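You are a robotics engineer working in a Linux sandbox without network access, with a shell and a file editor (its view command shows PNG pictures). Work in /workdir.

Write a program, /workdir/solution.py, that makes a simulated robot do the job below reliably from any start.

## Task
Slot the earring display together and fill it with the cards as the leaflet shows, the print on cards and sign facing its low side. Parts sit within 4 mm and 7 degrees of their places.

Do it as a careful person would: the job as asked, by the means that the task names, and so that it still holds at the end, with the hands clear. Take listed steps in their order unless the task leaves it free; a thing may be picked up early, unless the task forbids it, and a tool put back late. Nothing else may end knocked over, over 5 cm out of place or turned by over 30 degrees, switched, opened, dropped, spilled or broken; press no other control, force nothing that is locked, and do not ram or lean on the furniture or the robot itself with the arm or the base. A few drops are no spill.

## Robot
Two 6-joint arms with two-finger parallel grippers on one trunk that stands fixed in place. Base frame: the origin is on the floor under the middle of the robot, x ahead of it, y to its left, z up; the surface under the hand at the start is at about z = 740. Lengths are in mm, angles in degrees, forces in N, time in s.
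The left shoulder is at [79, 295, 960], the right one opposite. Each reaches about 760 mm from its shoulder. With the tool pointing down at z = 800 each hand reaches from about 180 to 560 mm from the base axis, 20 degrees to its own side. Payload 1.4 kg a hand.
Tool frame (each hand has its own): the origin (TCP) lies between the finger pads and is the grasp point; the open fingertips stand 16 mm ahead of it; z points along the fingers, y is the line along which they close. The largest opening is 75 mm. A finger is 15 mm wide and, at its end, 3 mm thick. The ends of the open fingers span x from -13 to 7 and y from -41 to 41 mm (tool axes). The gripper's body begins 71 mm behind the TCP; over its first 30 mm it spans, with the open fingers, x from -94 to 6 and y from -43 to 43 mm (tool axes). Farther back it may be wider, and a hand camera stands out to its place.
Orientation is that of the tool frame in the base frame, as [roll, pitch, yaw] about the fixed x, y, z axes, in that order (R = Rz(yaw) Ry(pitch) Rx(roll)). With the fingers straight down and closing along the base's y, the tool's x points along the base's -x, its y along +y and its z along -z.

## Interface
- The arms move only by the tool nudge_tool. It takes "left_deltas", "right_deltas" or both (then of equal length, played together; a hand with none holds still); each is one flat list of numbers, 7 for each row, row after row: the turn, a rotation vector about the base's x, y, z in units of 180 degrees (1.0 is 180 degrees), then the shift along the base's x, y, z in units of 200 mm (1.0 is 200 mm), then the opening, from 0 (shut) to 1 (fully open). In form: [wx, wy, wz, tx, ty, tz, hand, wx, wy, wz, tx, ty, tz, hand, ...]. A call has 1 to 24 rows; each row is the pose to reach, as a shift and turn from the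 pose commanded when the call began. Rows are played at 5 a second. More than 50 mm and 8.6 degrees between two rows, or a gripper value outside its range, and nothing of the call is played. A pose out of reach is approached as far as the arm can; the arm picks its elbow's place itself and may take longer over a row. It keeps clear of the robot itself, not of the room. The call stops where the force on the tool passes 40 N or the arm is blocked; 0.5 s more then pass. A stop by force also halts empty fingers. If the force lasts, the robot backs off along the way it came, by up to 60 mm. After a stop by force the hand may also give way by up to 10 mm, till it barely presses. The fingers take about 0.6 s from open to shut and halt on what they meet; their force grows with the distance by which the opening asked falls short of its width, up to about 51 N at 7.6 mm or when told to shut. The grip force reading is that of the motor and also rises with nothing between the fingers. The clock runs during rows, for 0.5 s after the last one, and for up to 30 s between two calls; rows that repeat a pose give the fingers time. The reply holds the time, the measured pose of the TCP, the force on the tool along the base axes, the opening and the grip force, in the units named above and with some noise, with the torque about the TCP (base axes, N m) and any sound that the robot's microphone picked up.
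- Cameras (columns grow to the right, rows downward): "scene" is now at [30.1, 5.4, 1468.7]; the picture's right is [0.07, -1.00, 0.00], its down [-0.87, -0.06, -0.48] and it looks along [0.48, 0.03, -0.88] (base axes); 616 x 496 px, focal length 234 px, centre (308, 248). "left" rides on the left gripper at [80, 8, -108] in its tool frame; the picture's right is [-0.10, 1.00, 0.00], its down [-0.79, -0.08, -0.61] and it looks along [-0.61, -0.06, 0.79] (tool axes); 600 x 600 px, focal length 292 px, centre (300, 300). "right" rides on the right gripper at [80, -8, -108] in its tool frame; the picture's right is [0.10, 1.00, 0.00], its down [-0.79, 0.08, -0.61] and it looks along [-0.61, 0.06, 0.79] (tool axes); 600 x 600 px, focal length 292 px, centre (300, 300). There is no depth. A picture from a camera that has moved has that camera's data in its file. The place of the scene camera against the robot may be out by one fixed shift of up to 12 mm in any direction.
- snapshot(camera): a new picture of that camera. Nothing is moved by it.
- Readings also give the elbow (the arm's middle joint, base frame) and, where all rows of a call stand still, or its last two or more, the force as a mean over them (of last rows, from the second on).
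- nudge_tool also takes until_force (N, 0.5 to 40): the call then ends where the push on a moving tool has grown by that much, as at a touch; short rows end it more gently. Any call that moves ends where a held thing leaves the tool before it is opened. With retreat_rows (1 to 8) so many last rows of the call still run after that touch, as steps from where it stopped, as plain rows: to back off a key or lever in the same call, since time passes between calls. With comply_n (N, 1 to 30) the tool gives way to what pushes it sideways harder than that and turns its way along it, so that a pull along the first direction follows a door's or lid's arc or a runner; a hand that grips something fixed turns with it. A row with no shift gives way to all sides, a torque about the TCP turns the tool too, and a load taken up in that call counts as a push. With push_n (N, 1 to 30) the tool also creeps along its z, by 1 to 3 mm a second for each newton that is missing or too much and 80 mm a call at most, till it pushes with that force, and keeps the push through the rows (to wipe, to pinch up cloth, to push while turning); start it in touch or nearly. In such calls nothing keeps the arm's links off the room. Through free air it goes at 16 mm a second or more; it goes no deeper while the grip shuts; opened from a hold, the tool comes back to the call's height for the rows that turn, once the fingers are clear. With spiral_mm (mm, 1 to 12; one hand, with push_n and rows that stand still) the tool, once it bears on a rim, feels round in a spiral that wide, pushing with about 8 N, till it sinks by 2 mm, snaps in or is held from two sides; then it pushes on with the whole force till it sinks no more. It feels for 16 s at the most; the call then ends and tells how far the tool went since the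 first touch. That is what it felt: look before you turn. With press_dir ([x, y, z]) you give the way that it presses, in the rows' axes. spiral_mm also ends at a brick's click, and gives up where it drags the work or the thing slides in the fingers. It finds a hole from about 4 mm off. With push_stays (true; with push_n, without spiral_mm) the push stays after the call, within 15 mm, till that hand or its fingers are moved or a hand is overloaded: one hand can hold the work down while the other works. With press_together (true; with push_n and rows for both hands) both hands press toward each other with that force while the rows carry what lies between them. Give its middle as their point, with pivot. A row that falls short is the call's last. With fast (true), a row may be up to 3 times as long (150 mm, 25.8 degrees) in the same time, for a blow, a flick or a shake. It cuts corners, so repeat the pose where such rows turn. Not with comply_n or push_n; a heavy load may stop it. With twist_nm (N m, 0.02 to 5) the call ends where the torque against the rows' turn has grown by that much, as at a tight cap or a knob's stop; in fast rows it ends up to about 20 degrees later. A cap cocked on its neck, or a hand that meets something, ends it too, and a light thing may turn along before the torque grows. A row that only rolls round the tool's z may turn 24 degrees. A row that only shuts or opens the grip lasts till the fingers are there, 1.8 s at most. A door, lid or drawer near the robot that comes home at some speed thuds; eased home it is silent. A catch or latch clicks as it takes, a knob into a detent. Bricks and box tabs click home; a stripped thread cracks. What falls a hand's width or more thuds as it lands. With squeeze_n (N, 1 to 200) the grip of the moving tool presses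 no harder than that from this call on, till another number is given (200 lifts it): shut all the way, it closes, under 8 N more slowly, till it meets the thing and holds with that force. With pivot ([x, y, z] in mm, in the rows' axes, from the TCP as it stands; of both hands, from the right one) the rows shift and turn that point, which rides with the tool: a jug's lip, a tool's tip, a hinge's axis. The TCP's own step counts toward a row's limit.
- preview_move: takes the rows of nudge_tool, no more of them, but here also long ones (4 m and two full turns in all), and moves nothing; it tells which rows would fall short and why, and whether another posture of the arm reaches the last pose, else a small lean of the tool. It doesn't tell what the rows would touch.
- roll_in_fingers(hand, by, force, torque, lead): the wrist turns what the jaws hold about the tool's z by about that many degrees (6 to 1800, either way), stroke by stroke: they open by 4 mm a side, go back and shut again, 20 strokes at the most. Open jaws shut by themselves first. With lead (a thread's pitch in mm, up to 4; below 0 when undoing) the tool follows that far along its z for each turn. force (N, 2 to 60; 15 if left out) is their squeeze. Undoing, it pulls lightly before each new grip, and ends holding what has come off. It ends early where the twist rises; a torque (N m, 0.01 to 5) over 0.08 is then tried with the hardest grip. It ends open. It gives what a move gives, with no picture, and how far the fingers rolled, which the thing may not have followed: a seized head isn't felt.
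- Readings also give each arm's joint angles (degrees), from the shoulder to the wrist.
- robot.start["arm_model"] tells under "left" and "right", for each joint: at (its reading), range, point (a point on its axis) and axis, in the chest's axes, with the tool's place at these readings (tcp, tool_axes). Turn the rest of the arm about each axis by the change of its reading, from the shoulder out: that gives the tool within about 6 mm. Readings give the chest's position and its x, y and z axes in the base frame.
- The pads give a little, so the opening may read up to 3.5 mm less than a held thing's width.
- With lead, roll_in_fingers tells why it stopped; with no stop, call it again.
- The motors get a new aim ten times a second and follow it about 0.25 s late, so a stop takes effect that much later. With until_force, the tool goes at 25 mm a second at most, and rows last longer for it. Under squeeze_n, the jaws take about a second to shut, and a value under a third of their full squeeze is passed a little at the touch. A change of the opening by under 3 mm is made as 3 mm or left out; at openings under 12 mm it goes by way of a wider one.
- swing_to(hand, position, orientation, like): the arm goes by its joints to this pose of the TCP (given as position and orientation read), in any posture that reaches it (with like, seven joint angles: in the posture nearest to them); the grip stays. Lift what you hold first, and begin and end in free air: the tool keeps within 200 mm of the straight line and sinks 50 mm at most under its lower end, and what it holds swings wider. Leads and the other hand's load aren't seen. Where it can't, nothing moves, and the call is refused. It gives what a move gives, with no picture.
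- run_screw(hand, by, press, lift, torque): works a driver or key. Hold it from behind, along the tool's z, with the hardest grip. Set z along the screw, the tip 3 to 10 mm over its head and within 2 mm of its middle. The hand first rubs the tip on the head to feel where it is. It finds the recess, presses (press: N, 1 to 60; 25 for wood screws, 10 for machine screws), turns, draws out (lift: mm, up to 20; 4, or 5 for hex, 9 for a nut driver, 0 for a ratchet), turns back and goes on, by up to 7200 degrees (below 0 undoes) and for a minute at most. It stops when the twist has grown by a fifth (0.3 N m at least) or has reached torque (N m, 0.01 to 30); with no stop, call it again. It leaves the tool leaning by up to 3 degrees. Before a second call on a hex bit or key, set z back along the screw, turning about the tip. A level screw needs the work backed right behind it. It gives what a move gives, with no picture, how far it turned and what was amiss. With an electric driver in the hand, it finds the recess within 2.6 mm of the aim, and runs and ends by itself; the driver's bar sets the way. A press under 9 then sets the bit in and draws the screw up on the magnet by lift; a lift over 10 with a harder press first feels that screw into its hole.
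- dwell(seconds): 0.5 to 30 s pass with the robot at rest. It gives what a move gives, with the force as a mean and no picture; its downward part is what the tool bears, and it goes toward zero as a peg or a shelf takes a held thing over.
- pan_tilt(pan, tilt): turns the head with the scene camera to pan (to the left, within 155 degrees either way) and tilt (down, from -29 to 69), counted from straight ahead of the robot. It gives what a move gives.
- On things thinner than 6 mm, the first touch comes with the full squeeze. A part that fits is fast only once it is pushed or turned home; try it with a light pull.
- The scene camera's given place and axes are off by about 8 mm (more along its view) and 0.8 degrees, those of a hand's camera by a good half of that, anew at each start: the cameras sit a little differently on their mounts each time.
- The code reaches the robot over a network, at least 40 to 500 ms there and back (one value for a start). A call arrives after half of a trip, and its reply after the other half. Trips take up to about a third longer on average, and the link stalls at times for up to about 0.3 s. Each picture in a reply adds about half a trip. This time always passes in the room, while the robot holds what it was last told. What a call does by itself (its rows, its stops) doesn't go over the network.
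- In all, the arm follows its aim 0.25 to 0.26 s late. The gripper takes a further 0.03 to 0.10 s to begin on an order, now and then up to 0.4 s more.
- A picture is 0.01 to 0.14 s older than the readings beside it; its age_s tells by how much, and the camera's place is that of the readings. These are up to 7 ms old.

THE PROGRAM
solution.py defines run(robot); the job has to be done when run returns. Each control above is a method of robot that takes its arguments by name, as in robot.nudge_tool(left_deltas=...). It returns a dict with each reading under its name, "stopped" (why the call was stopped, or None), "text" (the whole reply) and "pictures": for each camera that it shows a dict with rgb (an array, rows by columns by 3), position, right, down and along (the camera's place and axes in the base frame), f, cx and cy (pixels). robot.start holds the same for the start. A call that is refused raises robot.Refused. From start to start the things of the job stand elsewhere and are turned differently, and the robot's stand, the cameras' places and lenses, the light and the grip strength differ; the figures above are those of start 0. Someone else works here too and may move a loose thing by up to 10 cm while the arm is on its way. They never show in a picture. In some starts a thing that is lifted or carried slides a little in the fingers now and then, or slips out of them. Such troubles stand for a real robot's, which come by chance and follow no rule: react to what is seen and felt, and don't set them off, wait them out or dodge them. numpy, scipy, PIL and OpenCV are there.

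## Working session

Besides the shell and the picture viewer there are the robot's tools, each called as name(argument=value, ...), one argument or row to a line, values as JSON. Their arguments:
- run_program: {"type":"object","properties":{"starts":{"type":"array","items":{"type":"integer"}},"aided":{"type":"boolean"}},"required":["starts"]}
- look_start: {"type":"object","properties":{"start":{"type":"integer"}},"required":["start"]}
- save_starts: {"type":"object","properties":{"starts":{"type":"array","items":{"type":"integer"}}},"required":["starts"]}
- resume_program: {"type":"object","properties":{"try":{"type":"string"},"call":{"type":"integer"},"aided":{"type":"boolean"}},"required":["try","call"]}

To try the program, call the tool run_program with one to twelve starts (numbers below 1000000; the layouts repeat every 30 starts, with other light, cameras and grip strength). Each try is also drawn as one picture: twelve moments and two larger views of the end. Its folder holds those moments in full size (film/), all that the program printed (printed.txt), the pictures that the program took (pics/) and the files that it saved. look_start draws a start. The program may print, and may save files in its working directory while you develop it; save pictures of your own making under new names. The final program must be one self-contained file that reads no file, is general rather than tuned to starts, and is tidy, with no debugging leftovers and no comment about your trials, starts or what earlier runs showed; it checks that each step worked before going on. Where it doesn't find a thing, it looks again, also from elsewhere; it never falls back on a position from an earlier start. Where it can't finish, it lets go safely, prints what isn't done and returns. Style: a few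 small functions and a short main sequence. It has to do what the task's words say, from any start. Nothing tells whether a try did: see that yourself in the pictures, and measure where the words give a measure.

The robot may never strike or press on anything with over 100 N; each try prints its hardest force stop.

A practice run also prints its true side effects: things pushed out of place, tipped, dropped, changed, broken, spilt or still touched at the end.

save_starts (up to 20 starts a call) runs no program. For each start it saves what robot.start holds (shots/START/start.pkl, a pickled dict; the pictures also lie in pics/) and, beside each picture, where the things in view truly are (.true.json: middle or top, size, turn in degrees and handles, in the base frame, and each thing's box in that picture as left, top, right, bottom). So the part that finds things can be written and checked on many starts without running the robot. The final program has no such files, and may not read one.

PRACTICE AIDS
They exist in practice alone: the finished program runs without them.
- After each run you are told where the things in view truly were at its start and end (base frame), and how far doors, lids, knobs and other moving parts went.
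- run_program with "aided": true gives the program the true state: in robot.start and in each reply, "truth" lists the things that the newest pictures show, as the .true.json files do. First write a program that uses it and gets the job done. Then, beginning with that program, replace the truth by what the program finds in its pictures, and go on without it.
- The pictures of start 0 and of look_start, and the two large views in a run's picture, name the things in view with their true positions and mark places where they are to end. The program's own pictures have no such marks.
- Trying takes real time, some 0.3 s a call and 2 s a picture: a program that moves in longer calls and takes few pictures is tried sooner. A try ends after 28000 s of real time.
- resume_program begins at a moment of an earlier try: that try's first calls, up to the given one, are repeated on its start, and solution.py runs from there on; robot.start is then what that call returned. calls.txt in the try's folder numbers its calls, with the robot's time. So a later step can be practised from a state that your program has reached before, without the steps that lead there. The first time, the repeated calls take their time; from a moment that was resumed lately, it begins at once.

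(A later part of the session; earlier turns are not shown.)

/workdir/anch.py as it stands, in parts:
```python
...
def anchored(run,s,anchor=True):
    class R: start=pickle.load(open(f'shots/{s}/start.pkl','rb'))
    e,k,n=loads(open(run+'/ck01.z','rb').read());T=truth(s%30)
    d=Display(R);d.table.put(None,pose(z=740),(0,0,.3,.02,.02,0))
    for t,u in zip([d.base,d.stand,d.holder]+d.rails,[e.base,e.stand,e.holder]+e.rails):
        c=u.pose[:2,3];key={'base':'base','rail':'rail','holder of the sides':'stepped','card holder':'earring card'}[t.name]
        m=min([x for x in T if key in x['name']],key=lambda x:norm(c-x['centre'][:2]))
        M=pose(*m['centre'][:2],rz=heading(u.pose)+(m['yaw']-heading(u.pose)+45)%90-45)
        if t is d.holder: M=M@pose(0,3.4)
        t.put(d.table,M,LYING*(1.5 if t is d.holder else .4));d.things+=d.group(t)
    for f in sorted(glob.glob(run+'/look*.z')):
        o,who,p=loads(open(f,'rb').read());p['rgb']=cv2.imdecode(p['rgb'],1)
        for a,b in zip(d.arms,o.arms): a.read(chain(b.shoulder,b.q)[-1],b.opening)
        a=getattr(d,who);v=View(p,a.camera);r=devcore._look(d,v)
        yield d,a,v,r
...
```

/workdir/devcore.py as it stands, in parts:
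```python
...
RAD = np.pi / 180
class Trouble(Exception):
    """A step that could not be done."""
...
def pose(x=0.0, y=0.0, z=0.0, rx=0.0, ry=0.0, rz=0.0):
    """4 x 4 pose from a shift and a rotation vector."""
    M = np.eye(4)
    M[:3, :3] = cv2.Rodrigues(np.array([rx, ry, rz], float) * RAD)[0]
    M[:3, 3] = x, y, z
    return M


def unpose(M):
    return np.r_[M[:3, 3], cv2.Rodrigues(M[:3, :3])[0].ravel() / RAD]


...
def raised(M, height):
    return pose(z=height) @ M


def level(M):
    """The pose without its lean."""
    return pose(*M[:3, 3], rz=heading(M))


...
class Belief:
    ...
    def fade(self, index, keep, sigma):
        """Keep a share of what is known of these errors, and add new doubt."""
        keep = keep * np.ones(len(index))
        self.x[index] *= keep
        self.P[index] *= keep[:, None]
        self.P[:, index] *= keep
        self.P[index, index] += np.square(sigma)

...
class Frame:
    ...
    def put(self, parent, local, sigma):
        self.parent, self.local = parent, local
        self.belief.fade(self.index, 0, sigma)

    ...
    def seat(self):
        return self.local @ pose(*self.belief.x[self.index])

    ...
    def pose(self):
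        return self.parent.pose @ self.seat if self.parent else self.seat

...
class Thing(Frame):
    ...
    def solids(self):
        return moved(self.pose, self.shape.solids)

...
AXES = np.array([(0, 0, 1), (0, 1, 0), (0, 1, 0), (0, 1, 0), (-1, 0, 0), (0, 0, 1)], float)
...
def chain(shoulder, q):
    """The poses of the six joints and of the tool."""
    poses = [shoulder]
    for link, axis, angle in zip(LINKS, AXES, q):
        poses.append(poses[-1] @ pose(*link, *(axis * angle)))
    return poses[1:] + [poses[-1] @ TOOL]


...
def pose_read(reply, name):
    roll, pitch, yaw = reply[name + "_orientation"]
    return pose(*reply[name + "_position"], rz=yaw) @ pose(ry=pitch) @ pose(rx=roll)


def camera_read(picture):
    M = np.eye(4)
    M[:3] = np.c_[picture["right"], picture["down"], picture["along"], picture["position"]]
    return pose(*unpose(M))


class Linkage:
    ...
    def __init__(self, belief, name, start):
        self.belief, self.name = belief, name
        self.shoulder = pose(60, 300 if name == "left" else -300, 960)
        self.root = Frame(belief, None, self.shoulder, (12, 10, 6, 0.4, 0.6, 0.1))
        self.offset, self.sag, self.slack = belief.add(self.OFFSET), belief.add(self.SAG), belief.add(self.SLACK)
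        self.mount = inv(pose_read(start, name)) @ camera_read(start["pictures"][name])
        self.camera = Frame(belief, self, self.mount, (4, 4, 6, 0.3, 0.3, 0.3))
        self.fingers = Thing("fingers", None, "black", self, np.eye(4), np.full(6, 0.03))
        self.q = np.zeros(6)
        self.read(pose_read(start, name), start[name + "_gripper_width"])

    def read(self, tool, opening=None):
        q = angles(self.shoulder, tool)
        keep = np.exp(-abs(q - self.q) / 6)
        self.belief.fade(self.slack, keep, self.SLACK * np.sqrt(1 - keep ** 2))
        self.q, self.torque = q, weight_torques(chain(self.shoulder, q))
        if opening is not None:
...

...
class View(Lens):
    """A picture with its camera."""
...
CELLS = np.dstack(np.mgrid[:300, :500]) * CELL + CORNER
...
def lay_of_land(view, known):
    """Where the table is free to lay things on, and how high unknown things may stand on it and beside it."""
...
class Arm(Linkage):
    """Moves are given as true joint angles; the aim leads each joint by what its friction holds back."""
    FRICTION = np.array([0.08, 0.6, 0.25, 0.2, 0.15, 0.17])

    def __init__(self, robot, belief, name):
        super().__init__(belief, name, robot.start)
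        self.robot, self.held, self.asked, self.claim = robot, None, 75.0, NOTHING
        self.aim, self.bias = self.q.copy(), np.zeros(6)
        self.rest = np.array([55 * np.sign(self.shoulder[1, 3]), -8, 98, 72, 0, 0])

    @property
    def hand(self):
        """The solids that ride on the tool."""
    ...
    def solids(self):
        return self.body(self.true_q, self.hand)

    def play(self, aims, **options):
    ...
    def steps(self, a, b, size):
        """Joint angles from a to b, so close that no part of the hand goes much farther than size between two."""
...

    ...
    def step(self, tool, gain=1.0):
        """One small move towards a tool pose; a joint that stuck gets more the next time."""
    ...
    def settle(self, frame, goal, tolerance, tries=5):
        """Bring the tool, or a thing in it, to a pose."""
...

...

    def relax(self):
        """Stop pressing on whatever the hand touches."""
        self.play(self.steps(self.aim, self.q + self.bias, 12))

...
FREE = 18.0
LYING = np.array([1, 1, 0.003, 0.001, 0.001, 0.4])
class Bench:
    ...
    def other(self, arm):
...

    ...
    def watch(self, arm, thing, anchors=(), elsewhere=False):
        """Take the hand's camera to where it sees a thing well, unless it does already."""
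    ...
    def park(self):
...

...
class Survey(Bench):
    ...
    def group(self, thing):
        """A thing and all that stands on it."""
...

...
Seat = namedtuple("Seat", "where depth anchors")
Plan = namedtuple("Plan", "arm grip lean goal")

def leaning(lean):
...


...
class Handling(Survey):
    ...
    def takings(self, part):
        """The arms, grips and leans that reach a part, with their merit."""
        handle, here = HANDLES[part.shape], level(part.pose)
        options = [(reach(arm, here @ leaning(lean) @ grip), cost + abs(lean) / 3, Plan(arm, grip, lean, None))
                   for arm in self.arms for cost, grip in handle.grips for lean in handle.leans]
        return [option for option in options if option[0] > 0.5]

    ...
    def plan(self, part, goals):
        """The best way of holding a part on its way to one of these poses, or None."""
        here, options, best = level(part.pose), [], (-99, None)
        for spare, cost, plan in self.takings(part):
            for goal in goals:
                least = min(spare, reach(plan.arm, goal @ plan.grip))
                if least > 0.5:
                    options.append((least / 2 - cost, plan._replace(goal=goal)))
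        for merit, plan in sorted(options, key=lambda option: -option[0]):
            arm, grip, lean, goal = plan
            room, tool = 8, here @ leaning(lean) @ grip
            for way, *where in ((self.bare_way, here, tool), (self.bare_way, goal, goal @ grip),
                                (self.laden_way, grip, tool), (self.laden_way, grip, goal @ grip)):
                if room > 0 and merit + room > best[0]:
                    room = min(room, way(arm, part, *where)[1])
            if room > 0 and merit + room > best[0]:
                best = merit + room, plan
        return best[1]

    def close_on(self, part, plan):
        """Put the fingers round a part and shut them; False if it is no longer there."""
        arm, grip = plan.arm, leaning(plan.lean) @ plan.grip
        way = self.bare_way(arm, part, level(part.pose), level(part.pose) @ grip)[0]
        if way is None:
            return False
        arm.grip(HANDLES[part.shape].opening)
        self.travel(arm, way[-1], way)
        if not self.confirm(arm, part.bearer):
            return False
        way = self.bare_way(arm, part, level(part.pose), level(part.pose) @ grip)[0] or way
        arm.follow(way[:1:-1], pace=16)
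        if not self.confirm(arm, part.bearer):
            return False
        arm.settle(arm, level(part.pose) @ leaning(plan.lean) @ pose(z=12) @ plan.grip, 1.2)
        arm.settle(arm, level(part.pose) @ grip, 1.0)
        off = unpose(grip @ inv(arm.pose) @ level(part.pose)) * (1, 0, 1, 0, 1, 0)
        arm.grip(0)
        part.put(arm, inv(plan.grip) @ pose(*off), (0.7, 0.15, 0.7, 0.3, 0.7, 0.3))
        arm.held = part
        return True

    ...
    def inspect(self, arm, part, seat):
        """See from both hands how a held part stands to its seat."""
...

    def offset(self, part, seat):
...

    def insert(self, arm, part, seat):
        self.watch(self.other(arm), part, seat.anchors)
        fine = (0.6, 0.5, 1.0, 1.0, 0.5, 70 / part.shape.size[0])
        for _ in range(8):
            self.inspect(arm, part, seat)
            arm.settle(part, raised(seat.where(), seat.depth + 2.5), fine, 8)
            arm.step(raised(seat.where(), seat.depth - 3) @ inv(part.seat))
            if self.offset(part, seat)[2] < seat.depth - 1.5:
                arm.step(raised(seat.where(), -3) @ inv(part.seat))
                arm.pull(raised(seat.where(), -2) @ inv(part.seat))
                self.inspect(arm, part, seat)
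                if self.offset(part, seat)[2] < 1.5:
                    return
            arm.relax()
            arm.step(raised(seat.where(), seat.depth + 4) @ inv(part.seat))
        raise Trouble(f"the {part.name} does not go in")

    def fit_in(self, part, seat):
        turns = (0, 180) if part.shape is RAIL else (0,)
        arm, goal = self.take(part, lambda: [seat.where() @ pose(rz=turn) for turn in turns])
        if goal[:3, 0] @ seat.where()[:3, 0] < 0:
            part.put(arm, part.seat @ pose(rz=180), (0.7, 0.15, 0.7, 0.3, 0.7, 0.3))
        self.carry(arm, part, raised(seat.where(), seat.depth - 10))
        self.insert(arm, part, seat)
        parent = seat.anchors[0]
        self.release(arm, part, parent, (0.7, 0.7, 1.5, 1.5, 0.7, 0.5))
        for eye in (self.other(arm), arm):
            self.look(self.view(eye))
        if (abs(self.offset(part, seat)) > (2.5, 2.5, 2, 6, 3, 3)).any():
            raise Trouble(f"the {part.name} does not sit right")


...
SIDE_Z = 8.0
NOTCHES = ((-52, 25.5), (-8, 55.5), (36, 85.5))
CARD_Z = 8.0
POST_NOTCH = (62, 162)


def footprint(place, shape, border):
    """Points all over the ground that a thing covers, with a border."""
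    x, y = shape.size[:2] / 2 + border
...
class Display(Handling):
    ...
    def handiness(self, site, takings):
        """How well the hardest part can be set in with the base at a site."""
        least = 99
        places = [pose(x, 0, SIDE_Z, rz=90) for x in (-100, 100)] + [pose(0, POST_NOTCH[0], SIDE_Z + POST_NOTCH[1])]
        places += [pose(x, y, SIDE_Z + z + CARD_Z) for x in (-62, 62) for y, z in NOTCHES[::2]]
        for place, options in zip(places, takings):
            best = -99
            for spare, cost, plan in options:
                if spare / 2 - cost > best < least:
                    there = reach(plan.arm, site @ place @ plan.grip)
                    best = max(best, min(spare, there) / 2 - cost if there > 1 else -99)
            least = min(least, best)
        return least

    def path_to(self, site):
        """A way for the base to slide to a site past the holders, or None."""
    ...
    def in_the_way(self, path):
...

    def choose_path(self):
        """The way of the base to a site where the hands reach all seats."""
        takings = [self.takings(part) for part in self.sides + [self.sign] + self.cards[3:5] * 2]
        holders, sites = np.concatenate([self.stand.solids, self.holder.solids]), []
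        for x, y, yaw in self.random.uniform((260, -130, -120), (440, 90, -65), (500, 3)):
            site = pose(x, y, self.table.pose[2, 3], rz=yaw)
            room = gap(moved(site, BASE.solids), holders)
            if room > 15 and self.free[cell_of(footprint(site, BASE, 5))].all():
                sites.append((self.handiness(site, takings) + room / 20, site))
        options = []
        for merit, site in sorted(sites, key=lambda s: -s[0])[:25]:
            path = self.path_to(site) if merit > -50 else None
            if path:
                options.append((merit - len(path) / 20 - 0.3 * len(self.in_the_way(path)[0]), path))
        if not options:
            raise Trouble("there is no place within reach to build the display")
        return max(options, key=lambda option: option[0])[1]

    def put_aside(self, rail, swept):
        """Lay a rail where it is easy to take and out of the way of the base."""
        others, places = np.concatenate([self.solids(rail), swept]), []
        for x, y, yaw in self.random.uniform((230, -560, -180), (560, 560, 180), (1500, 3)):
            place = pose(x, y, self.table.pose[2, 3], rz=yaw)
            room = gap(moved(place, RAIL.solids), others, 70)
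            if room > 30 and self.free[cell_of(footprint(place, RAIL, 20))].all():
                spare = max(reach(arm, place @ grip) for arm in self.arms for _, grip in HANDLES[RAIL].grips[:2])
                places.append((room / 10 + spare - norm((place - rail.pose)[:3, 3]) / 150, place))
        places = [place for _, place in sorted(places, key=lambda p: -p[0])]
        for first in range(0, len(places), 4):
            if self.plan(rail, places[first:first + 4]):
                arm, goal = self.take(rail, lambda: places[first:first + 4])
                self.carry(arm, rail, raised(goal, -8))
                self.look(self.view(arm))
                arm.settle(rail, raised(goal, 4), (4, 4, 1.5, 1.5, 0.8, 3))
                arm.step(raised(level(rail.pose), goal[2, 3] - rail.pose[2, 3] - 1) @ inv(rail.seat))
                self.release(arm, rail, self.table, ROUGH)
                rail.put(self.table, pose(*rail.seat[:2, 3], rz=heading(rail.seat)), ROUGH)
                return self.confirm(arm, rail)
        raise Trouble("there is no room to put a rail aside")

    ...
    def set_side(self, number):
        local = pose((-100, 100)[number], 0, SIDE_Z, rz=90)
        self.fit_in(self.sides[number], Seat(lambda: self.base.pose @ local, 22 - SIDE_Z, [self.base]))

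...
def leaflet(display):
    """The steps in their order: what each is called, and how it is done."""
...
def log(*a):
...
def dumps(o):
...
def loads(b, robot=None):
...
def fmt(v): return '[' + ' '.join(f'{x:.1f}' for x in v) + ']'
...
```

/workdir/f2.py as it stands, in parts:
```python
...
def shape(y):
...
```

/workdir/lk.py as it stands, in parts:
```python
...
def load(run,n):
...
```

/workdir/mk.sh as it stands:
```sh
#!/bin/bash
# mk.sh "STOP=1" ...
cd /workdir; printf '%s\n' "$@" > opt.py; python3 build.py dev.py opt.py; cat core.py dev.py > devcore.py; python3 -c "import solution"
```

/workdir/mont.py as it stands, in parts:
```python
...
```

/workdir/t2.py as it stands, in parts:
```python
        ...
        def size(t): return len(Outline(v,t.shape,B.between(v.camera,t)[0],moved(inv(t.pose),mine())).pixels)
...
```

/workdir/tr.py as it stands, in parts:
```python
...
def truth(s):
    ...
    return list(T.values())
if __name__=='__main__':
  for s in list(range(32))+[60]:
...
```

View /workdir/runs/013_start0/film.png

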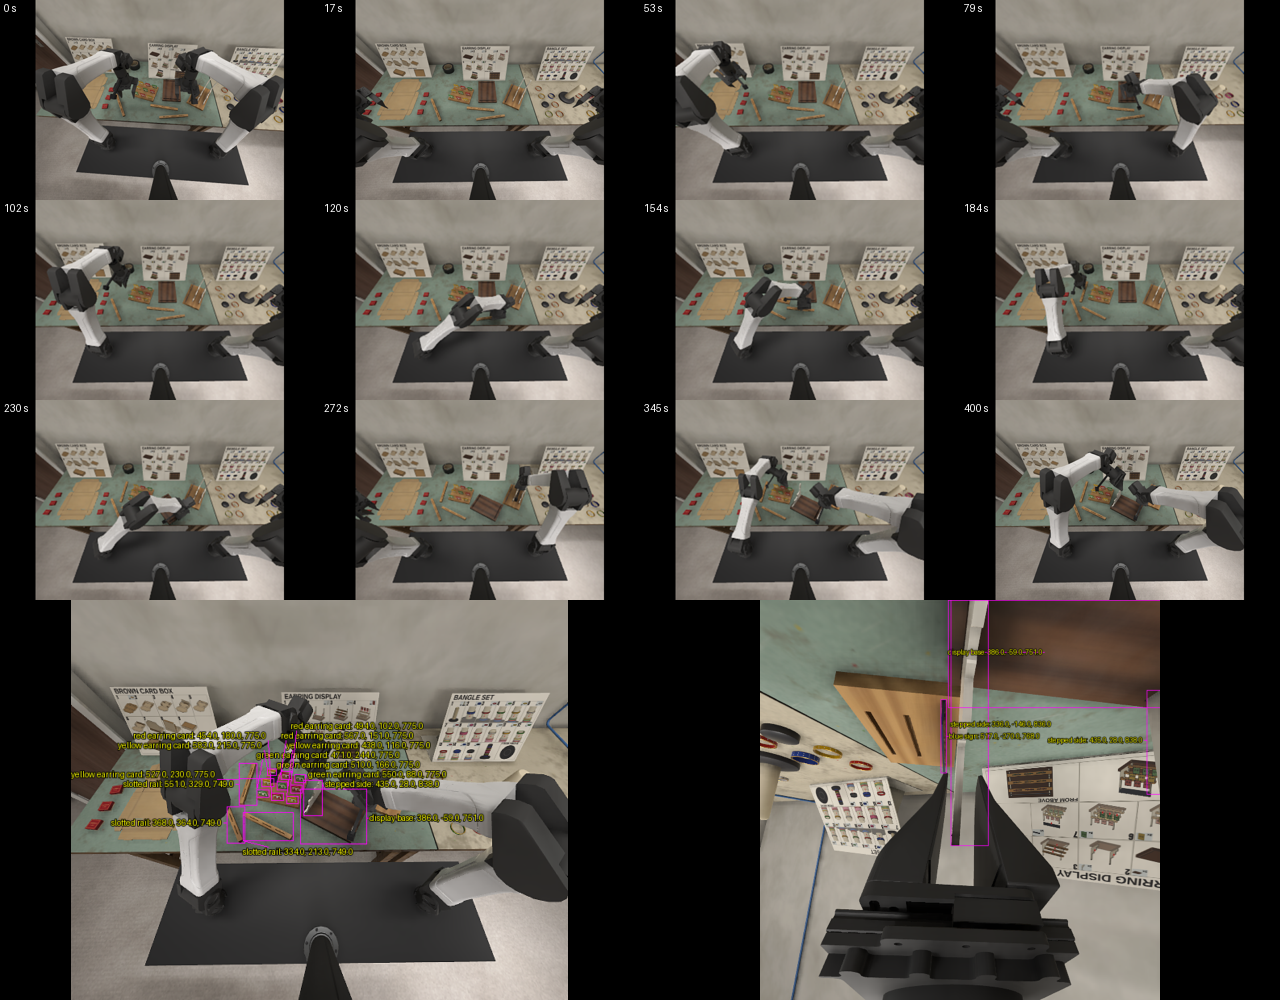

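```bash
cd /workdir && for s in 4 9; do sed -n '/STEP 2/,$p' runs/013_start$s/log.txt | grep -E "STEP|offset|pull|plan|close" | cut -c1-170; done; grep -E "choose|haul" runs/013_start{4,9}/log.txt; python3 lk.py 013_start0 148 199 -c70 -tsides[0] -p0,0,20 -n; cp v/a.png v/b.png;  python3 lk.py 013_start0 199 200 -c110 -tsides[1] -p0,0,20 -n; python3 -c "
import cv2,numpy as np;cv2.imwrite('v/a.png',np.r_[cv2.imread('v/b.png'),cv2.imread('v/a.png')])"
```

```text
STEP 2 side 1 call 118 t 225.3 real 223 cpu 19
 118 t225 plan side right [22.0 0.0 88.0] tilt39 flip0 lean0
 126 t239 close_on side True w5.3 off[0.7 0.0 0.8 0.0 -0.1 0.0]
 133 t258 offset [-1.2 0.9 19.5 -0.4 0.2 0.1] F[0.2 -0.3 -0.4] lead[-0.0 -0.1 0.8 -0.4 -0.3 -0.2]
 136 t262 offset [0.6 2.1 11.9 0.5 -0.2 0.3] F[-1.2 -3.0 0.7] lead[-0.2 0.9 -0.1 0.4 0.0 -0.1]
 138 t265 pull right [-9.0 1.6 -8.9 -0.7 -1.0 0.2] F[-2.1 0.4 14.2]
 140 t265 offset [1.4 3.3 9.6 0.6 -0.8 0.5] F[-2.1 0.4 14.2] lead[-0.4 3.5 1.9 -2.7 1.0 0.7]
 140 t265 offset [1.4 3.3 9.6 0.6 -0.8 0.5] F[-2.1 0.4 14.2] lead[-0.4 3.5 1.9 -2.7 1.0 0.7]
 144 t268 offset [-1.5 -1.3 16.0 -0.8 0.8 0.0] F[-0.1 -1.1 -0.9] lead[-0.3 0.0 0.1 -0.2 0.3 0.2]
 147 t273 offset [-0.4 -0.1 10.1 0.1 -0.0 0.2] F[-1.2 -1.5 0.7] lead[-0.1 0.7 0.2 0.0 0.1 -0.1]
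 149 t275 pull right [-1.3 0.4 -1.7 -0.2 -0.0 -0.2] F[-1.6 0.9 4.8]
 151 t275 offset [0.1 0.1 0.3 -0.1 0.1 0.1] F[-1.6 0.9 4.8] lead[-0.1 1.4 1.4 -1.8 -0.1 0.7]
 151 t275 offset [0.1 0.1 0.3 -0.1 0.1 0.1] F[-1.6 0.9 4.8] lead[-0.1 1.4 1.4 -1.8 -0.1 0.7]
 156 t281 offset [-0.0 -0.0 1.5 -0.1 -0.0 0.1]
STEP 3 side 2 call 156 t 280.8 real 300 cpu 24
 156 t281 plan side None
STEP 2 side 1 call 120 t 241.7 real 241 cpu 22
 120 t242 plan side right [22.0 0.0 88.0] tilt39 flip0 lean0
 133 t271 close_on side True w5.5 off[0.2 0.0 0.0 0.0 -0.0 0.0]
 141 t291 offset [-2.5 -1.2 20.5 -0.3 0.4 0.1] F[-0.2 -0.5 0.2] lead[-0.0 0.7 -0.2 -0.0 -0.5 0.1]
 150 t300 offset [0.4 -0.1 10.6 -0.2 0.0 -0.1] F[-0.1 -0.4 0.2] lead[-0.1 0.2 0.8 -1.0 0.0 -0.4]
 152 t302 pull right [-2.1 -0.2 -2.0 -0.2 -0.4 0.1] F[-1.7 -0.1 3.5]
 154 t302 offset [-0.1 0.1 1.1 0.1 -0.3 0.1] F[-1.7 -0.1 3.5] lead[-0.2 1.8 -0.3 -0.2 0.6 0.2]
 154 t302 offset [-0.1 0.1 1.1 0.1 -0.3 0.1] F[-1.7 -0.1 3.5] lead[-0.2 1.8 -0.3 -0.2 0.6 0.2]
 159 t308 offset [0.1 0.4 1.8 0.2 -0.3 0.1]
STEP 3 side 2 call 159 t 307.8 real 314 cpu 26
 159 t308 plan side right [22.0 0.0 88.0] tilt39 flip0 lean0
 169 t326 close_on side True w5.5 off[-0.0 0.0 0.7 0.0 -0.1 0.0]
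 176 t342 offset [-0.2 -0.1 22.9 -0.4 0.1 0.2] F[-0.6 -0.1 0.5] lead[0.1 0.5 0.2 -0.2 0.1 0.2]
 185 t351 offset [0.2 -0.0 11.4 -0.0 0.2 -0.1] F[-0.8 0.0 0.5] lead[0.2 0.5 0.6 -0.6 -0.3 0.2]
 187 t353 pull right [-0.5 0.5 -1.1 0.0 -0.1 -0.0] F[-2.0 -0.1 5.4]
 189 t353 offset [-0.3 0.1 -1.5 -0.1 0.1 0.1] F[-2.0 -0.1 5.4] lead[0.0 1.0 0.8 -1.2 -0.3 0.0]
 189 t353 offset [-0.3 0.1 -1.5 -0.1 0.1 0.1] F[-2.0 -0.1 5.4] lead[0.0 1.0 0.8 -1.2 -0.3 0.0]
 194 t359 offset [-0.1 0.2 -0.6 0.0 -0.1 0.1]
runs/013_start4/log.txt: 29 t90 choose_path [322.7 -88.4 63.2] n26 rails2
runs/013_start4/log.txt: 74 t177 hauling right [-112.0 0.0 29.0] 26/26
runs/013_start9/log.txt: 32 t100 choose_path [354.4 12.0 -90.2] n26 rails2 cpu4
runs/013_start9/log.txt: 77 t189 hauling left [112.0 0.0 29.0] 26/26
148 left stand65 base80 holder43 side64 side55 sign67 red45 red0 gree52 gree45 yell0
199 left stand78 base69 side66 side66 sign69
199 left stand78 base69 side66 side66 sign69
200 right stand72 base78 side47 sign59 side42
```

View /workdir/v/a.png

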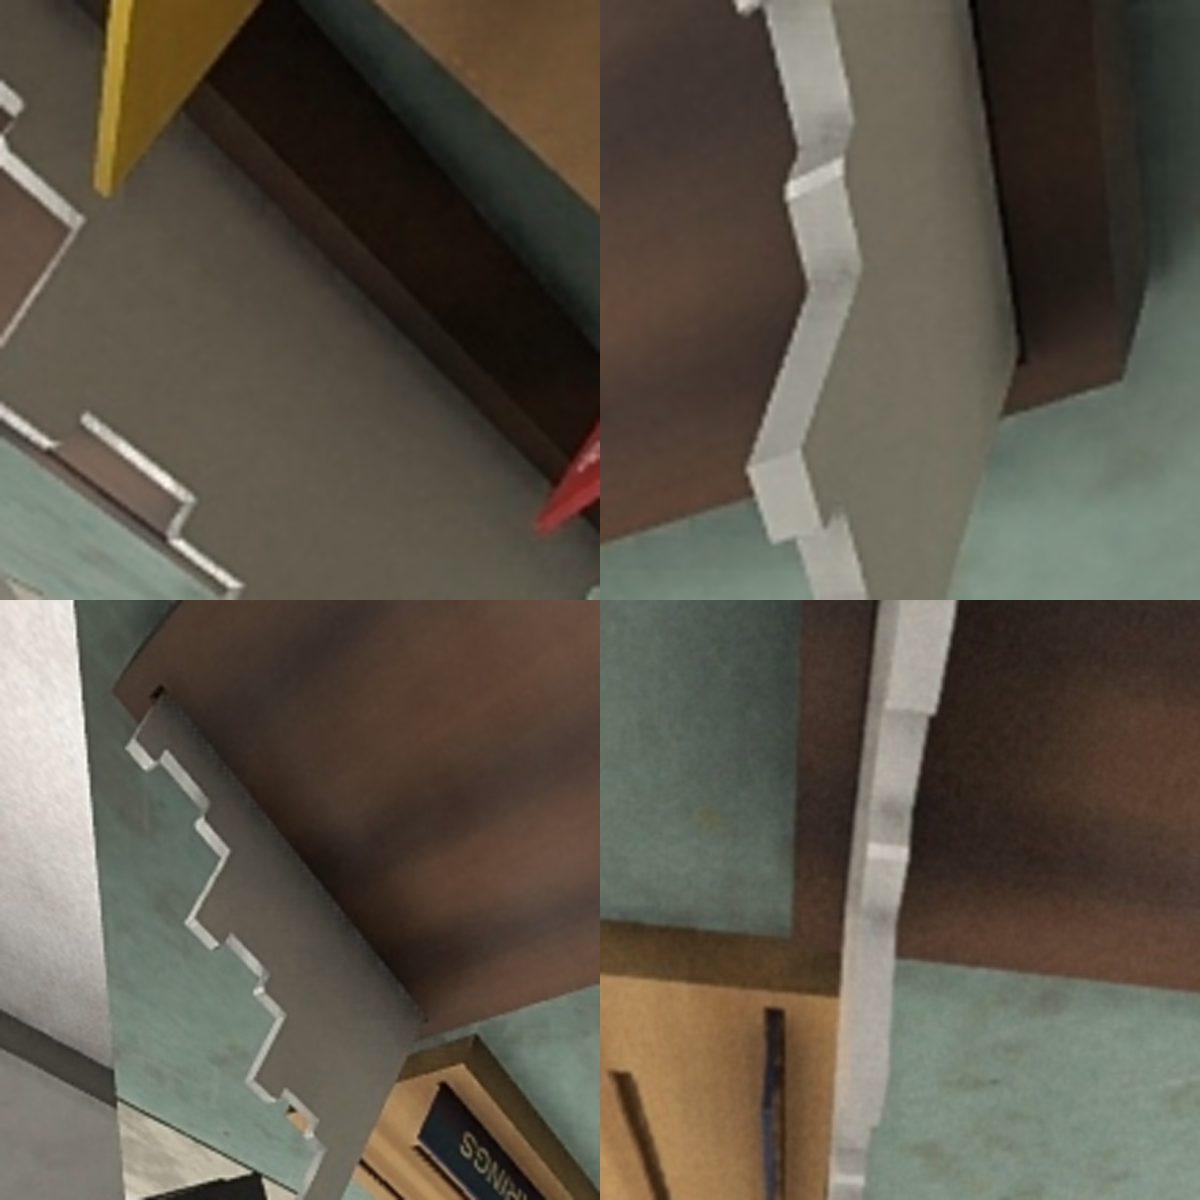

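```bash
cd /workdir && python3 lk.py 013_start4 139 140 -c75 -p0,0,5; cp v/a.png v/b.png;  python3 lk.py 013_start0 170 171 -c75 -p-20,0,5; python3 -c "
import cv2,numpy as np;cv2.imwrite('v/a.png',np.r_[cv2.imread('v/b.png'),cv2.imread('v/a.png')])"
```

```text
139 left base66 stand66 holder74 rail54 side*39 sign58 red59 red76 gree68 gree69 red66 yell65 yell72 yell61 gree67
140 right holder71 stand63 base78 side*47 side57 sign70 yell55 red65 gree77 gree47 red50 yell55 red37 yell48
170 left stand81 base69 side*60 side69 sign64
171 right stand73 base77 side*40 sign47 side0
```

View /workdir/v/a.png

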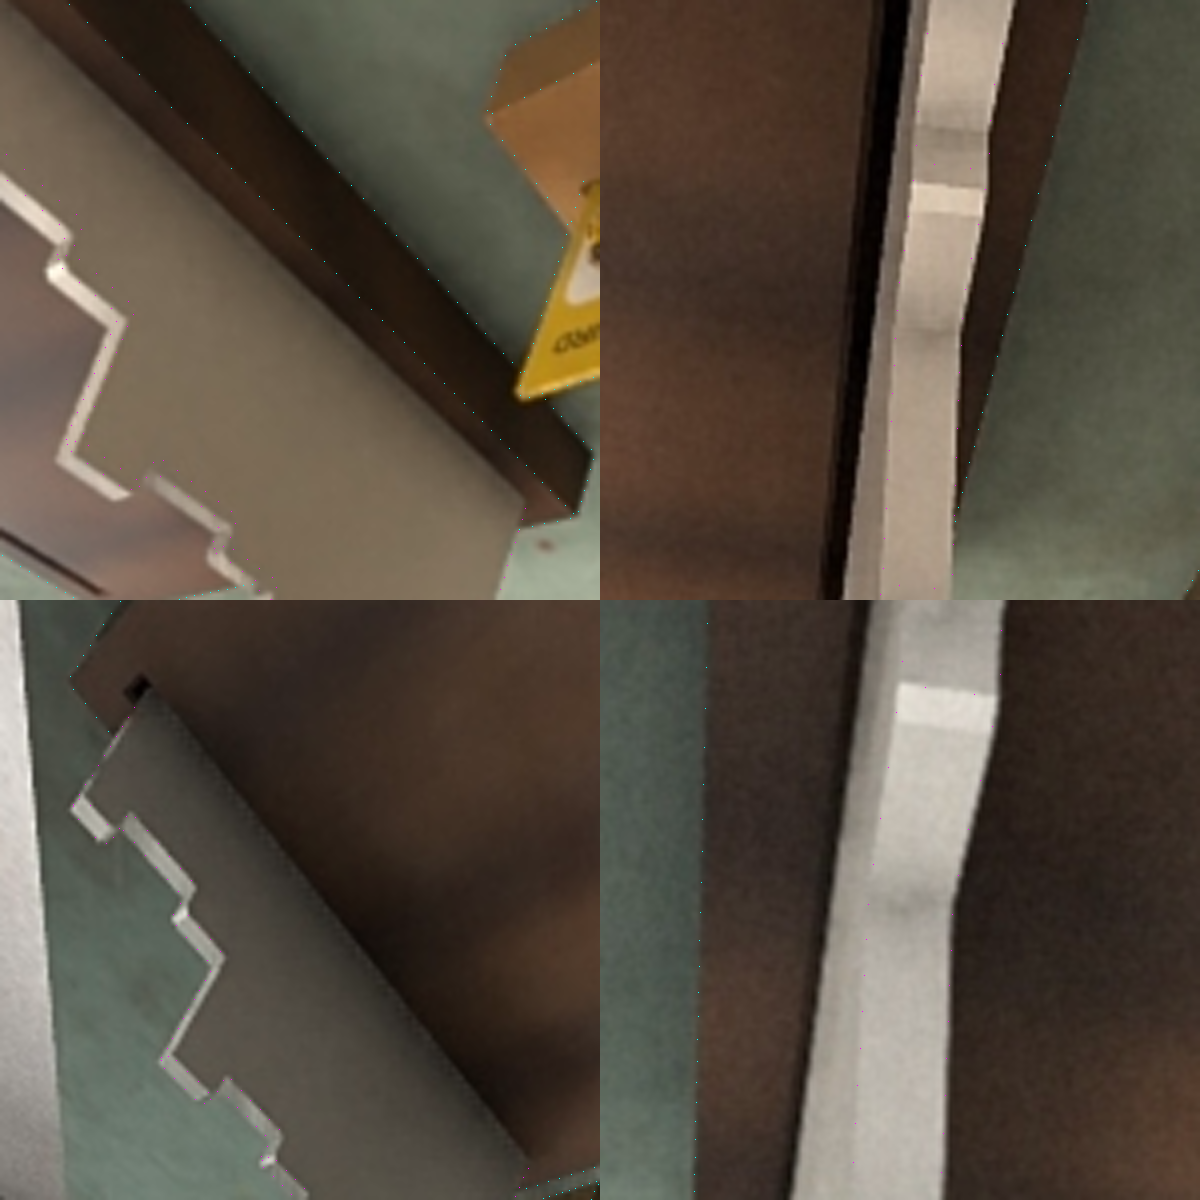

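```bash
cd /workdir && cat > x.py <<'E'
from devcore import *
import glob
A=[];b=[]
for f in glob.glob('runs/013_*/look*.z'):
    d,who,p=loads(open(f,'rb').read())
    for a in d.arms:
        if a.name==who and hasattr(a,'force'):
            P=chain(a.shoulder,a.q);ax=np.array([M[:3,:3]@x for M,x in zip(P,AXES)]);J=np.r_[np.cross(ax,np.array([(P[6]-M)[:3,3] for M in P[:6]])/1000).T,ax.T]
            A.append(-inv(J.T)[:3]*(a.aim-a.q-a.bias));b.append(a.force)
A=np.concatenate(A);b=np.concatenate(b);k=np.linalg.lstsq(A,b,rcond=None)[0];print(k,k/RAD,(A@k-b).std(),len(b),np.sqrt(inv(A.T@A).diagonal())/RAD)
E
python3 x.py
```

```text
[-0.05  0.44 -0.18  0.64  0.37 -0.09] [ -2.72  25.26 -10.27  36.82  21.21  -5.15] 1.2391018615047436 321 [ 7.44  1.51  2.08  2.05 15.74  6.01]
```

```bash
cd /workdir && sed -i "s/hasattr(a,'force'):/hasattr(a,'force') and norm(a.force)>3.4:/" x.py && cat >> x.py <<'E'
for K in ([80,80,80,40,10,10],[80,80,80,10,10,10],[80,80,80,20,20,20]): print(K,np.c_[(A@K*RAD).reshape(-1,3),b.reshape(-1,3)])
E
python3 x.py
```

```text
[-2.7   0.35 -0.58  1.06  3.67  0.56] [-154.9    19.81  -33.28   60.69  210.27   32.28] 1.7623761363591062 33 [43.93  2.58  3.56  2.89 65.02 19.33]
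[80, 80, 80, 40, 10, 10] [[  2.42   7.92  10.46  -1.6    0.9    4.8 ]
 [ -2.15   5.13  18.11  -2.1    0.4   14.2 ]
 [ -3.57   2.5    2.11  -2.8    2.1    0.2 ]
 [ -6.43 -11.29   3.14  -1.7   -0.1    3.5 ]
 [  0.11   1.7    8.88  -2.    -0.1    5.4 ]
 [ -8.37  -8.53   5.24  -0.1    1.1    3.7 ]
 [-16.1    8.16  35.54 -11.5    1.8   23.4 ]
 [ 13.32   0.37   3.96  -4.3   -0.1    0.1 ]
 [ 15.39   0.24   4.31  -4.3   -0.1    0.1 ]
 [ 11.04   0.57   3.64  -4.3   -0.1    0.1 ]
 [ -2.48   5.06  10.92  -2.1   -0.8    4.8 ]]
[80, 80, 80, 10, 10, 10] [[  2.46   4.8    7.36  -1.6    0.9    4.8 ]
 [ -2.06   0.65  13.52  -2.1    0.4   14.2 ]
 [ -3.98   2.87   1.43  -2.8    2.1    0.2 ]
 [ -6.46 -11.66   2.82  -1.7   -0.1    3.5 ]
 [  0.13   0.49   6.24  -2.    -0.1    5.4 ]
 [ -8.75 -10.22   3.94  -0.1    1.1    3.7 ]
 [-12.76   1.41  24.8  -11.5    1.8   23.4 ]
 [ 11.55   0.01   3.17  -4.3   -0.1    0.1 ]
 [ 13.57  -0.13   3.5   -4.3   -0.1    0.1 ]
 [  9.18   0.18   2.81  -4.3   -0.1    0.1 ]
 [ -1.28   2.46   6.87  -2.1   -0.8    4.8 ]]
[80, 80, 80, 20, 20, 20] [[  2.74   5.59   8.39  -1.6    0.9    4.8 ]
 [ -1.89   1.97  15.05  -2.1    0.4   14.2 ]
 [ -3.93   2.66   1.65  -2.8    2.1    0.2 ]
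 [ -6.46 -11.53   2.93  -1.7   -0.1    3.5 ]
 [  0.18   0.82   7.12  -2.    -0.1    5.4 ]
 [ -8.63  -9.65   4.37  -0.1    1.1    3.7 ]
 [-13.79   3.56  28.38 -11.5    1.8   23.4 ]
 [ 12.11  -0.05   3.43  -4.3   -0.1    0.1 ]
 [ 14.15  -0.17   3.77  -4.3   -0.1    0.1 ]
 [  9.77   0.13   3.09  -4.3   -0.1    0.1 ]
 [ -1.71   3.36   8.22  -2.1   -0.8    4.8 ]]
```

```bash
cd /workdir && python3 - <<'E'
s=open('src/p4_arm.py').read()
s=s.replace('''0.15, 0.17])
''','''0.15, 0.17])
    STIFFNESS = np.array([80, 80, 80, 10, 10, 10]) * RAD
''')
s=s.replace('''    def relax(self):''','''    def press(self, point, force):
        """Press straight down on a point, with a force."""
        poses = chain(self.root.pose, self.true_q)
        torque = np.array([np.cross(point - M[:3, 3], (0, 0, -force)) @ M[:3, :3] @ axis for M, axis in zip(poses, AXES)])
        lead = torque / 1000 / self.STIFFNESS
        aim = self.q + self.bias + lead + np.clip(lead, -self.FRICTION, self.FRICTION)
        self.play(self.steps(self.aim, aim, 12) + [aim])
        self.belief.fade(self.slack, 1, self.SLACK)

    def relax(self):''')
open('src/p4_arm.py','w').write(s)
s=open('src/p7_handling.py').read()
old=s[s.index('    def insert('):s.index('    def fit_in(')]
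new='''    def insert(self, arm, part, seat):
        """Lower a held part at its seat until it goes in, and press it home."""
        def tool(height):
            return raised(seat.where(), height) @ inv(part.seat)
        self.watch(self.other(arm), part, seat.anchors)
        for attempt in range(24):
            if attempt % 3 == 0:
                self.inspect(arm, part, seat)
            arm.settle(part, raised(seat.where(), seat.depth + 2), (0.8, 0.7, 1.0, 1.0, 0.6, 100 / part.shape.size[0]), 4)
            arm.step(tool(seat.depth - 6))
            if self.offset(part, seat)[2] < seat.depth - 3.7:
                arm.step(tool(-2))
                for force in PRESS:
                    arm.press(part.pose[:3, 3], force)
                    self.offset(part, seat)
                arm.press(part.pose[:3, 3], 1)
                self.inspect(arm, part, seat)
                if self.offset(part, seat)[2] < 2.5:
                    return
            arm.relax()
            arm.step(tool(seat.depth + 3.5))
        raise Trouble(f"the {part.name} does not go in")

'''
s=s.replace(old,new)
s=s.replace('Plan = namedtuple("Plan", "arm grip lean goal")','Plan = namedtuple("Plan", "arm grip lean goal merit", defaults=(None, 0))\nPRESS = (6,)')
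s=s.replace("Plan(arm, grip, lean, None))","Plan(arm, grip, lean))")
s=s.replace("here, options, best = level(part.pose), [], (-99, None)","here, options, best = level(part.pose), [], None")
old=s[s.index('                    options.append((least / 2'):s.index('    def close_on(')]
new='''                    options.append(plan._replace(goal=goal, merit=least / 2 - cost))
        for plan in sorted(options, key=lambda option: -option.merit):
            arm, grip, lean, goal, merit = plan
            room, tool, need = 8, here @ leaning(lean) @ grip, max(best.merit - merit, 0) if best else 0
            for way, *where in ((self.bare_way, here, tool), (self.bare_way, goal, goal @ grip),
                                (self.laden_way, grip, tool), (self.laden_way, grip, goal @ grip)):
                if room > need:
                    room = min(room, way(arm, part, *where)[1])
            if room > need:
                best = plan._replace(merit=merit + room)
        return best

'''
s=s.replace(old,new)
open('src/p7_handling.py','w').write(s)
s=open('src/p8_job.py').read()
old=s[s.index('        options = []\n        for merit, site'):s.index('    def put_aside(')]
new='''        best = -50, None
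        for merit, site in sorted(sites, key=lambda s: -s[0])[:60]:
            for part, place in zip(self.sides + [self.sign], PLACES):
                plan = self.plan(part, [site @ place]) if merit > best[0] else None
                merit = min(merit, plan.merit - 6) if plan else -99
            path = self.path_to(site) if merit > best[0] else None
            if path:
                best = max(best, (merit - len(path) / 30 - 0.2 * len(self.in_the_way(path)[0]), path), key=lambda b: b[0])
        if best[1] is None:
            raise Trouble("there is no place within reach to build the display")
        return best[1]

'''
s=s.replace(old,new)
s=s.replace('''        places = [pose(x, 0, SIDE_Z, rz=90) for x in (-100, 100)] + [pose(0, POST_NOTCH[0], SIDE_Z + POST_NOTCH[1])]
        places += [pose(x, y, SIDE_Z + z + CARD_Z) for x in (-62, 62) for y, z in NOTCHES[::2]]
        for place, options in zip(places, takings):''','''        for place, options in zip(PLACES, takings):''')
s=s.replace('''POST_NOTCH = (62, 162)
''','''POST_NOTCH = (62, 162)
# on the base: the two sides, the sign, and the cards in the corners
PLACES = ([pose(x, 0, SIDE_Z, rz=90) for x in (-100, 100)] + [pose(0, POST_NOTCH[0], SIDE_Z + POST_NOTCH[1])]
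          + [pose(x, y, SIDE_Z + z + CARD_Z) for x in (-62, 62) for y, z in NOTCHES[::2]])
''')
s=s.replace('''        local = pose((-100, 100)[number], 0, SIDE_Z, rz=90)
        self.fit_in(self.sides[number], Seat(lambda: self.base.pose @ local,''','''        self.fit_in(self.sides[number], Seat(lambda: self.base.pose @ PLACES[number],''')
s=s.replace("self.handiness(site, takings) + room / 20","self.handiness(site, takings) + room / 30")
open('src/p8_job.py','w').write(s)
E
cat > fake.py <<'E'
from devcore import *
import devcore
from tr import truth
from multiprocessing import Pool
class Fake:
    class Refused(Exception): pass
    def __init__(s,S): s.start=S;s.p={n:pose_read(S,n) for n in('left','right')};s.n=0;s.t=0
    def pan_tilt(s,**k): pass
    def nudge_tool(s,**k):
        n='left' if 'left_deltas' in k else 'right';R=np.reshape(k[n+'_deltas'],(-1,7));s.n+=1;s.t+=len(R)/5+.8
        D=np.diff(np.r_[np.zeros((1,7)),R],axis=0);assert norm(D[:,3:6],axis=1).max()<.25
        r=R[-1];M=s.p[n].copy();M[:3,:3]=pose(0,0,0,*r[:3]*180)[:3,:3]@M[:3,:3];M[:3,3]+=r[3:6]*200;s.p[n]=M
        from scipy.spatial.transform import Rotation as Ro
        return {n+'_position':M[:3,3],n+'_orientation':Ro.from_matrix(M[:3,:3]).as_euler('xyz',True),n+'_gripper_width':r[6]*75,n+'_force':[0,0,0],'stopped':None}
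Arm.FRICTION=Arm.FRICTION*0
class D(Display):
    def view(s,arm=None): s.robot.n+=1;return None
    def look(s,v): return {t:.8 for t in s.things}
def make(st):
    S=pickle.load(open(f'shots/{st}/start.pkl','rb'));T=truth(st);d=D(Fake(S));get=lambda k:[t for t in T if k in t['name']]
    P=lambda t,dy=0:pose(*t['centre'][:2],0,rz=t['yaw']+dy)
    cs=get('earring card');H=P(cs[0]);c=np.mean([t['centre'] for t in cs],0);H[:2,3]=c[:2];assert len(cs)==9
    rails=get('rail')+[dict(centre=[171,-57],yaw=-89)]
    for t,M in zip([d.base,d.stand,d.holder]+d.rails,[P(get('base')[0]),P(max(get('stepped'),key=lambda t:t['centre'][1]),90),H@pose(0,3.4)]+[P(r) for r in rails]):
        t.put(d.table,M,LYING);d.things+=d.group(t)
    for c in d.cards: c.colour=min(cs,key=lambda t:norm(c.pose[:2,3]-t['centre'][:2]))['name'].split()[0];c.name=c.colour+' card'
    p=S['pictures']['scene'];d.head.local=camera_read(p);ys=d.stand.pose[1,3]
    free,H=lay_of_land(View(p,d.head),np.concatenate([d.solids()[1:],d.left.solids,d.right.solids]))
    box=(CELLS[...,0]>150)&(CELLS[...,0]<max(560,d.base.solids[...,0].max()+10))&(CELLS[...,1]>ys-130)&(CELLS[...,1]<d.holder.pose[1,3]+220)
    d.free=free|box;d.heights=np.where(box,740,np.minimum(H,np.where(CELLS[...,0]<600,800,1040)));d.margin=FREE;d.park();return d
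def one(st):
    devcore.LOGF=open(f'v/fake{st}.txt','w');d=make(st);t0=time.process_time();fails=[]
    for name,f,a in leaflet(d)[1:LAST]:
        log('STEP',name)
        try: f(*a)
        except Trouble as e:
            fails.append(f'{name}: {e}');open(f'v/fake{st}.z','wb').write(dumps(d.__dict__))
            if 'card' not in name or any(x.held for x in d.arms): break
    L=open(f'v/fake{st}.txt').read()
    return f"{st} site{fmt(unpose(d.base.pose)[[0,1,5]])} t{d.robot.t:.0f} cpu{time.process_time()-t0:.0f} hauls{L.count('hauling')} aside{L.count('close_on rail')-3} {fails}"
LAST=99
if __name__=='__main__':
    with Pool(2) as p:
        for r in p.imap(one,[int(a) for a in sys.argv[1:]] or range(30)): print(r,flush=True)
E
./mk.sh STOP=3 "RESUME='/workdir/runs/013_start0/ck02.z'" "PRESS=(4,8,14,22)"; OMP_NUM_THREADS=1 timeout 560 python3 fake.py 0 4 9 13
```

```text
0 site[306.2 -62.5 -89.2] t192 cpu21 hauls1 aside-1 ['side 1: the side does not sit right']
4 site[320.5 -96.9 -95.2] t225 cpu24 hauls1 aside0 ['side 1: the side does not sit right']
9 site[419.9 8.9 -100.4] t193 cpu30 hauls1 aside-1 ['side 1: the side does not sit right']
13 site[396.4 -12.1 -83.0] t98 cpu22 hauls1 aside-3 ['side 1: the side does not sit right']
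```

resume_program(
  try="013_start0",
  call=116,
)

```text
start 0: the program ran to its end; ended at 324 s after 37 calls; force stops 0; side effects: none; picture: runs/014_start0/film.png
truly, at the start (base frame, mm): display base middle [545.0, -68.0, 751.0], turned 180.0 degrees; stepped side middle [492.0, -315.0, 834.0], turned -119.0 degrees; stepped side middle [467.0, -361.0, 834.0], turned -119.0 degrees; slotted rail middle [368.0, 364.0, 749.0], turned 31.0 degrees; slotted rail middle [291.0, -85.0, 749.0], turned -82.0 degrees; slotted rail middle [366.0, -6.0, 749.0], turned -96.0 degrees; green earring card middle [510.0, 166.0, 775.0], turned -104.0 degrees; green earring card middle [471.0, 244.0, 775.0], turned -104.0 degrees; green earring card middle [550.0, 88.0, 775.0], turned -104.0 degrees; yellow earring card middle [438.0, 116.0, 775.0], turned -104.0 degrees; yellow earring card middle [583.0, 215.0, 775.0], turned -104.0 degrees; yellow earring card middle [527.0, 230.0, 775.0], turned -104.0 degrees; red earring card middle [567.0, 151.0, 775.0], turned -104.0 degrees; red earring card middle [494.0, 102.0, 775.0], turned -104.0 degrees; red earring card middle [454.0, 180.0, 775.0], turned -104.0 degrees; card holder middle [514.0, 165.0, 748.0], turned -104.0 degrees
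truly, at the end (base frame, mm): display base middle [386.0, -59.0, 751.0], turned -120.0 degrees; stepped side middle [435.0, 29.0, 836.0], turned -120.0 degrees; stepped side middle [467.0, -361.0, 834.0], turned -119.0 degrees; slotted rail middle [368.0, 364.0, 749.0], turned 31.0 degrees; slotted rail middle [334.0, 213.0, 749.0], turned -117.0 degrees; slotted rail middle [551.0, 329.0, 749.0], turned -5.0 degrees; green earring card middle [510.0, 166.0, 775.0], turned -104.0 degrees; green earring card middle [471.0, 244.0, 775.0], turned -104.0 degrees; green earring card middle [550.0, 88.0, 775.0], turned -104.0 degrees; yellow earring card middle [438.0, 116.0, 775.0], turned -104.0 degrees; yellow earring card middle [583.0, 215.0, 775.0], turned -104.0 degrees; yellow earring card middle [527.0, 230.0, 775.0], turned -104.0 degrees; red earring card middle [567.0, 151.0, 775.0], turned -104.0 degrees; red earring card middle [494.0, 102.0, 775.0], turned -104.0 degrees; red earring card middle [454.0, 180.0, 775.0], turned -104.0 degrees; blue sign middle [517.0, -270.0, 768.0], turned 151.0 degrees
done 3 t 322 real 89
```

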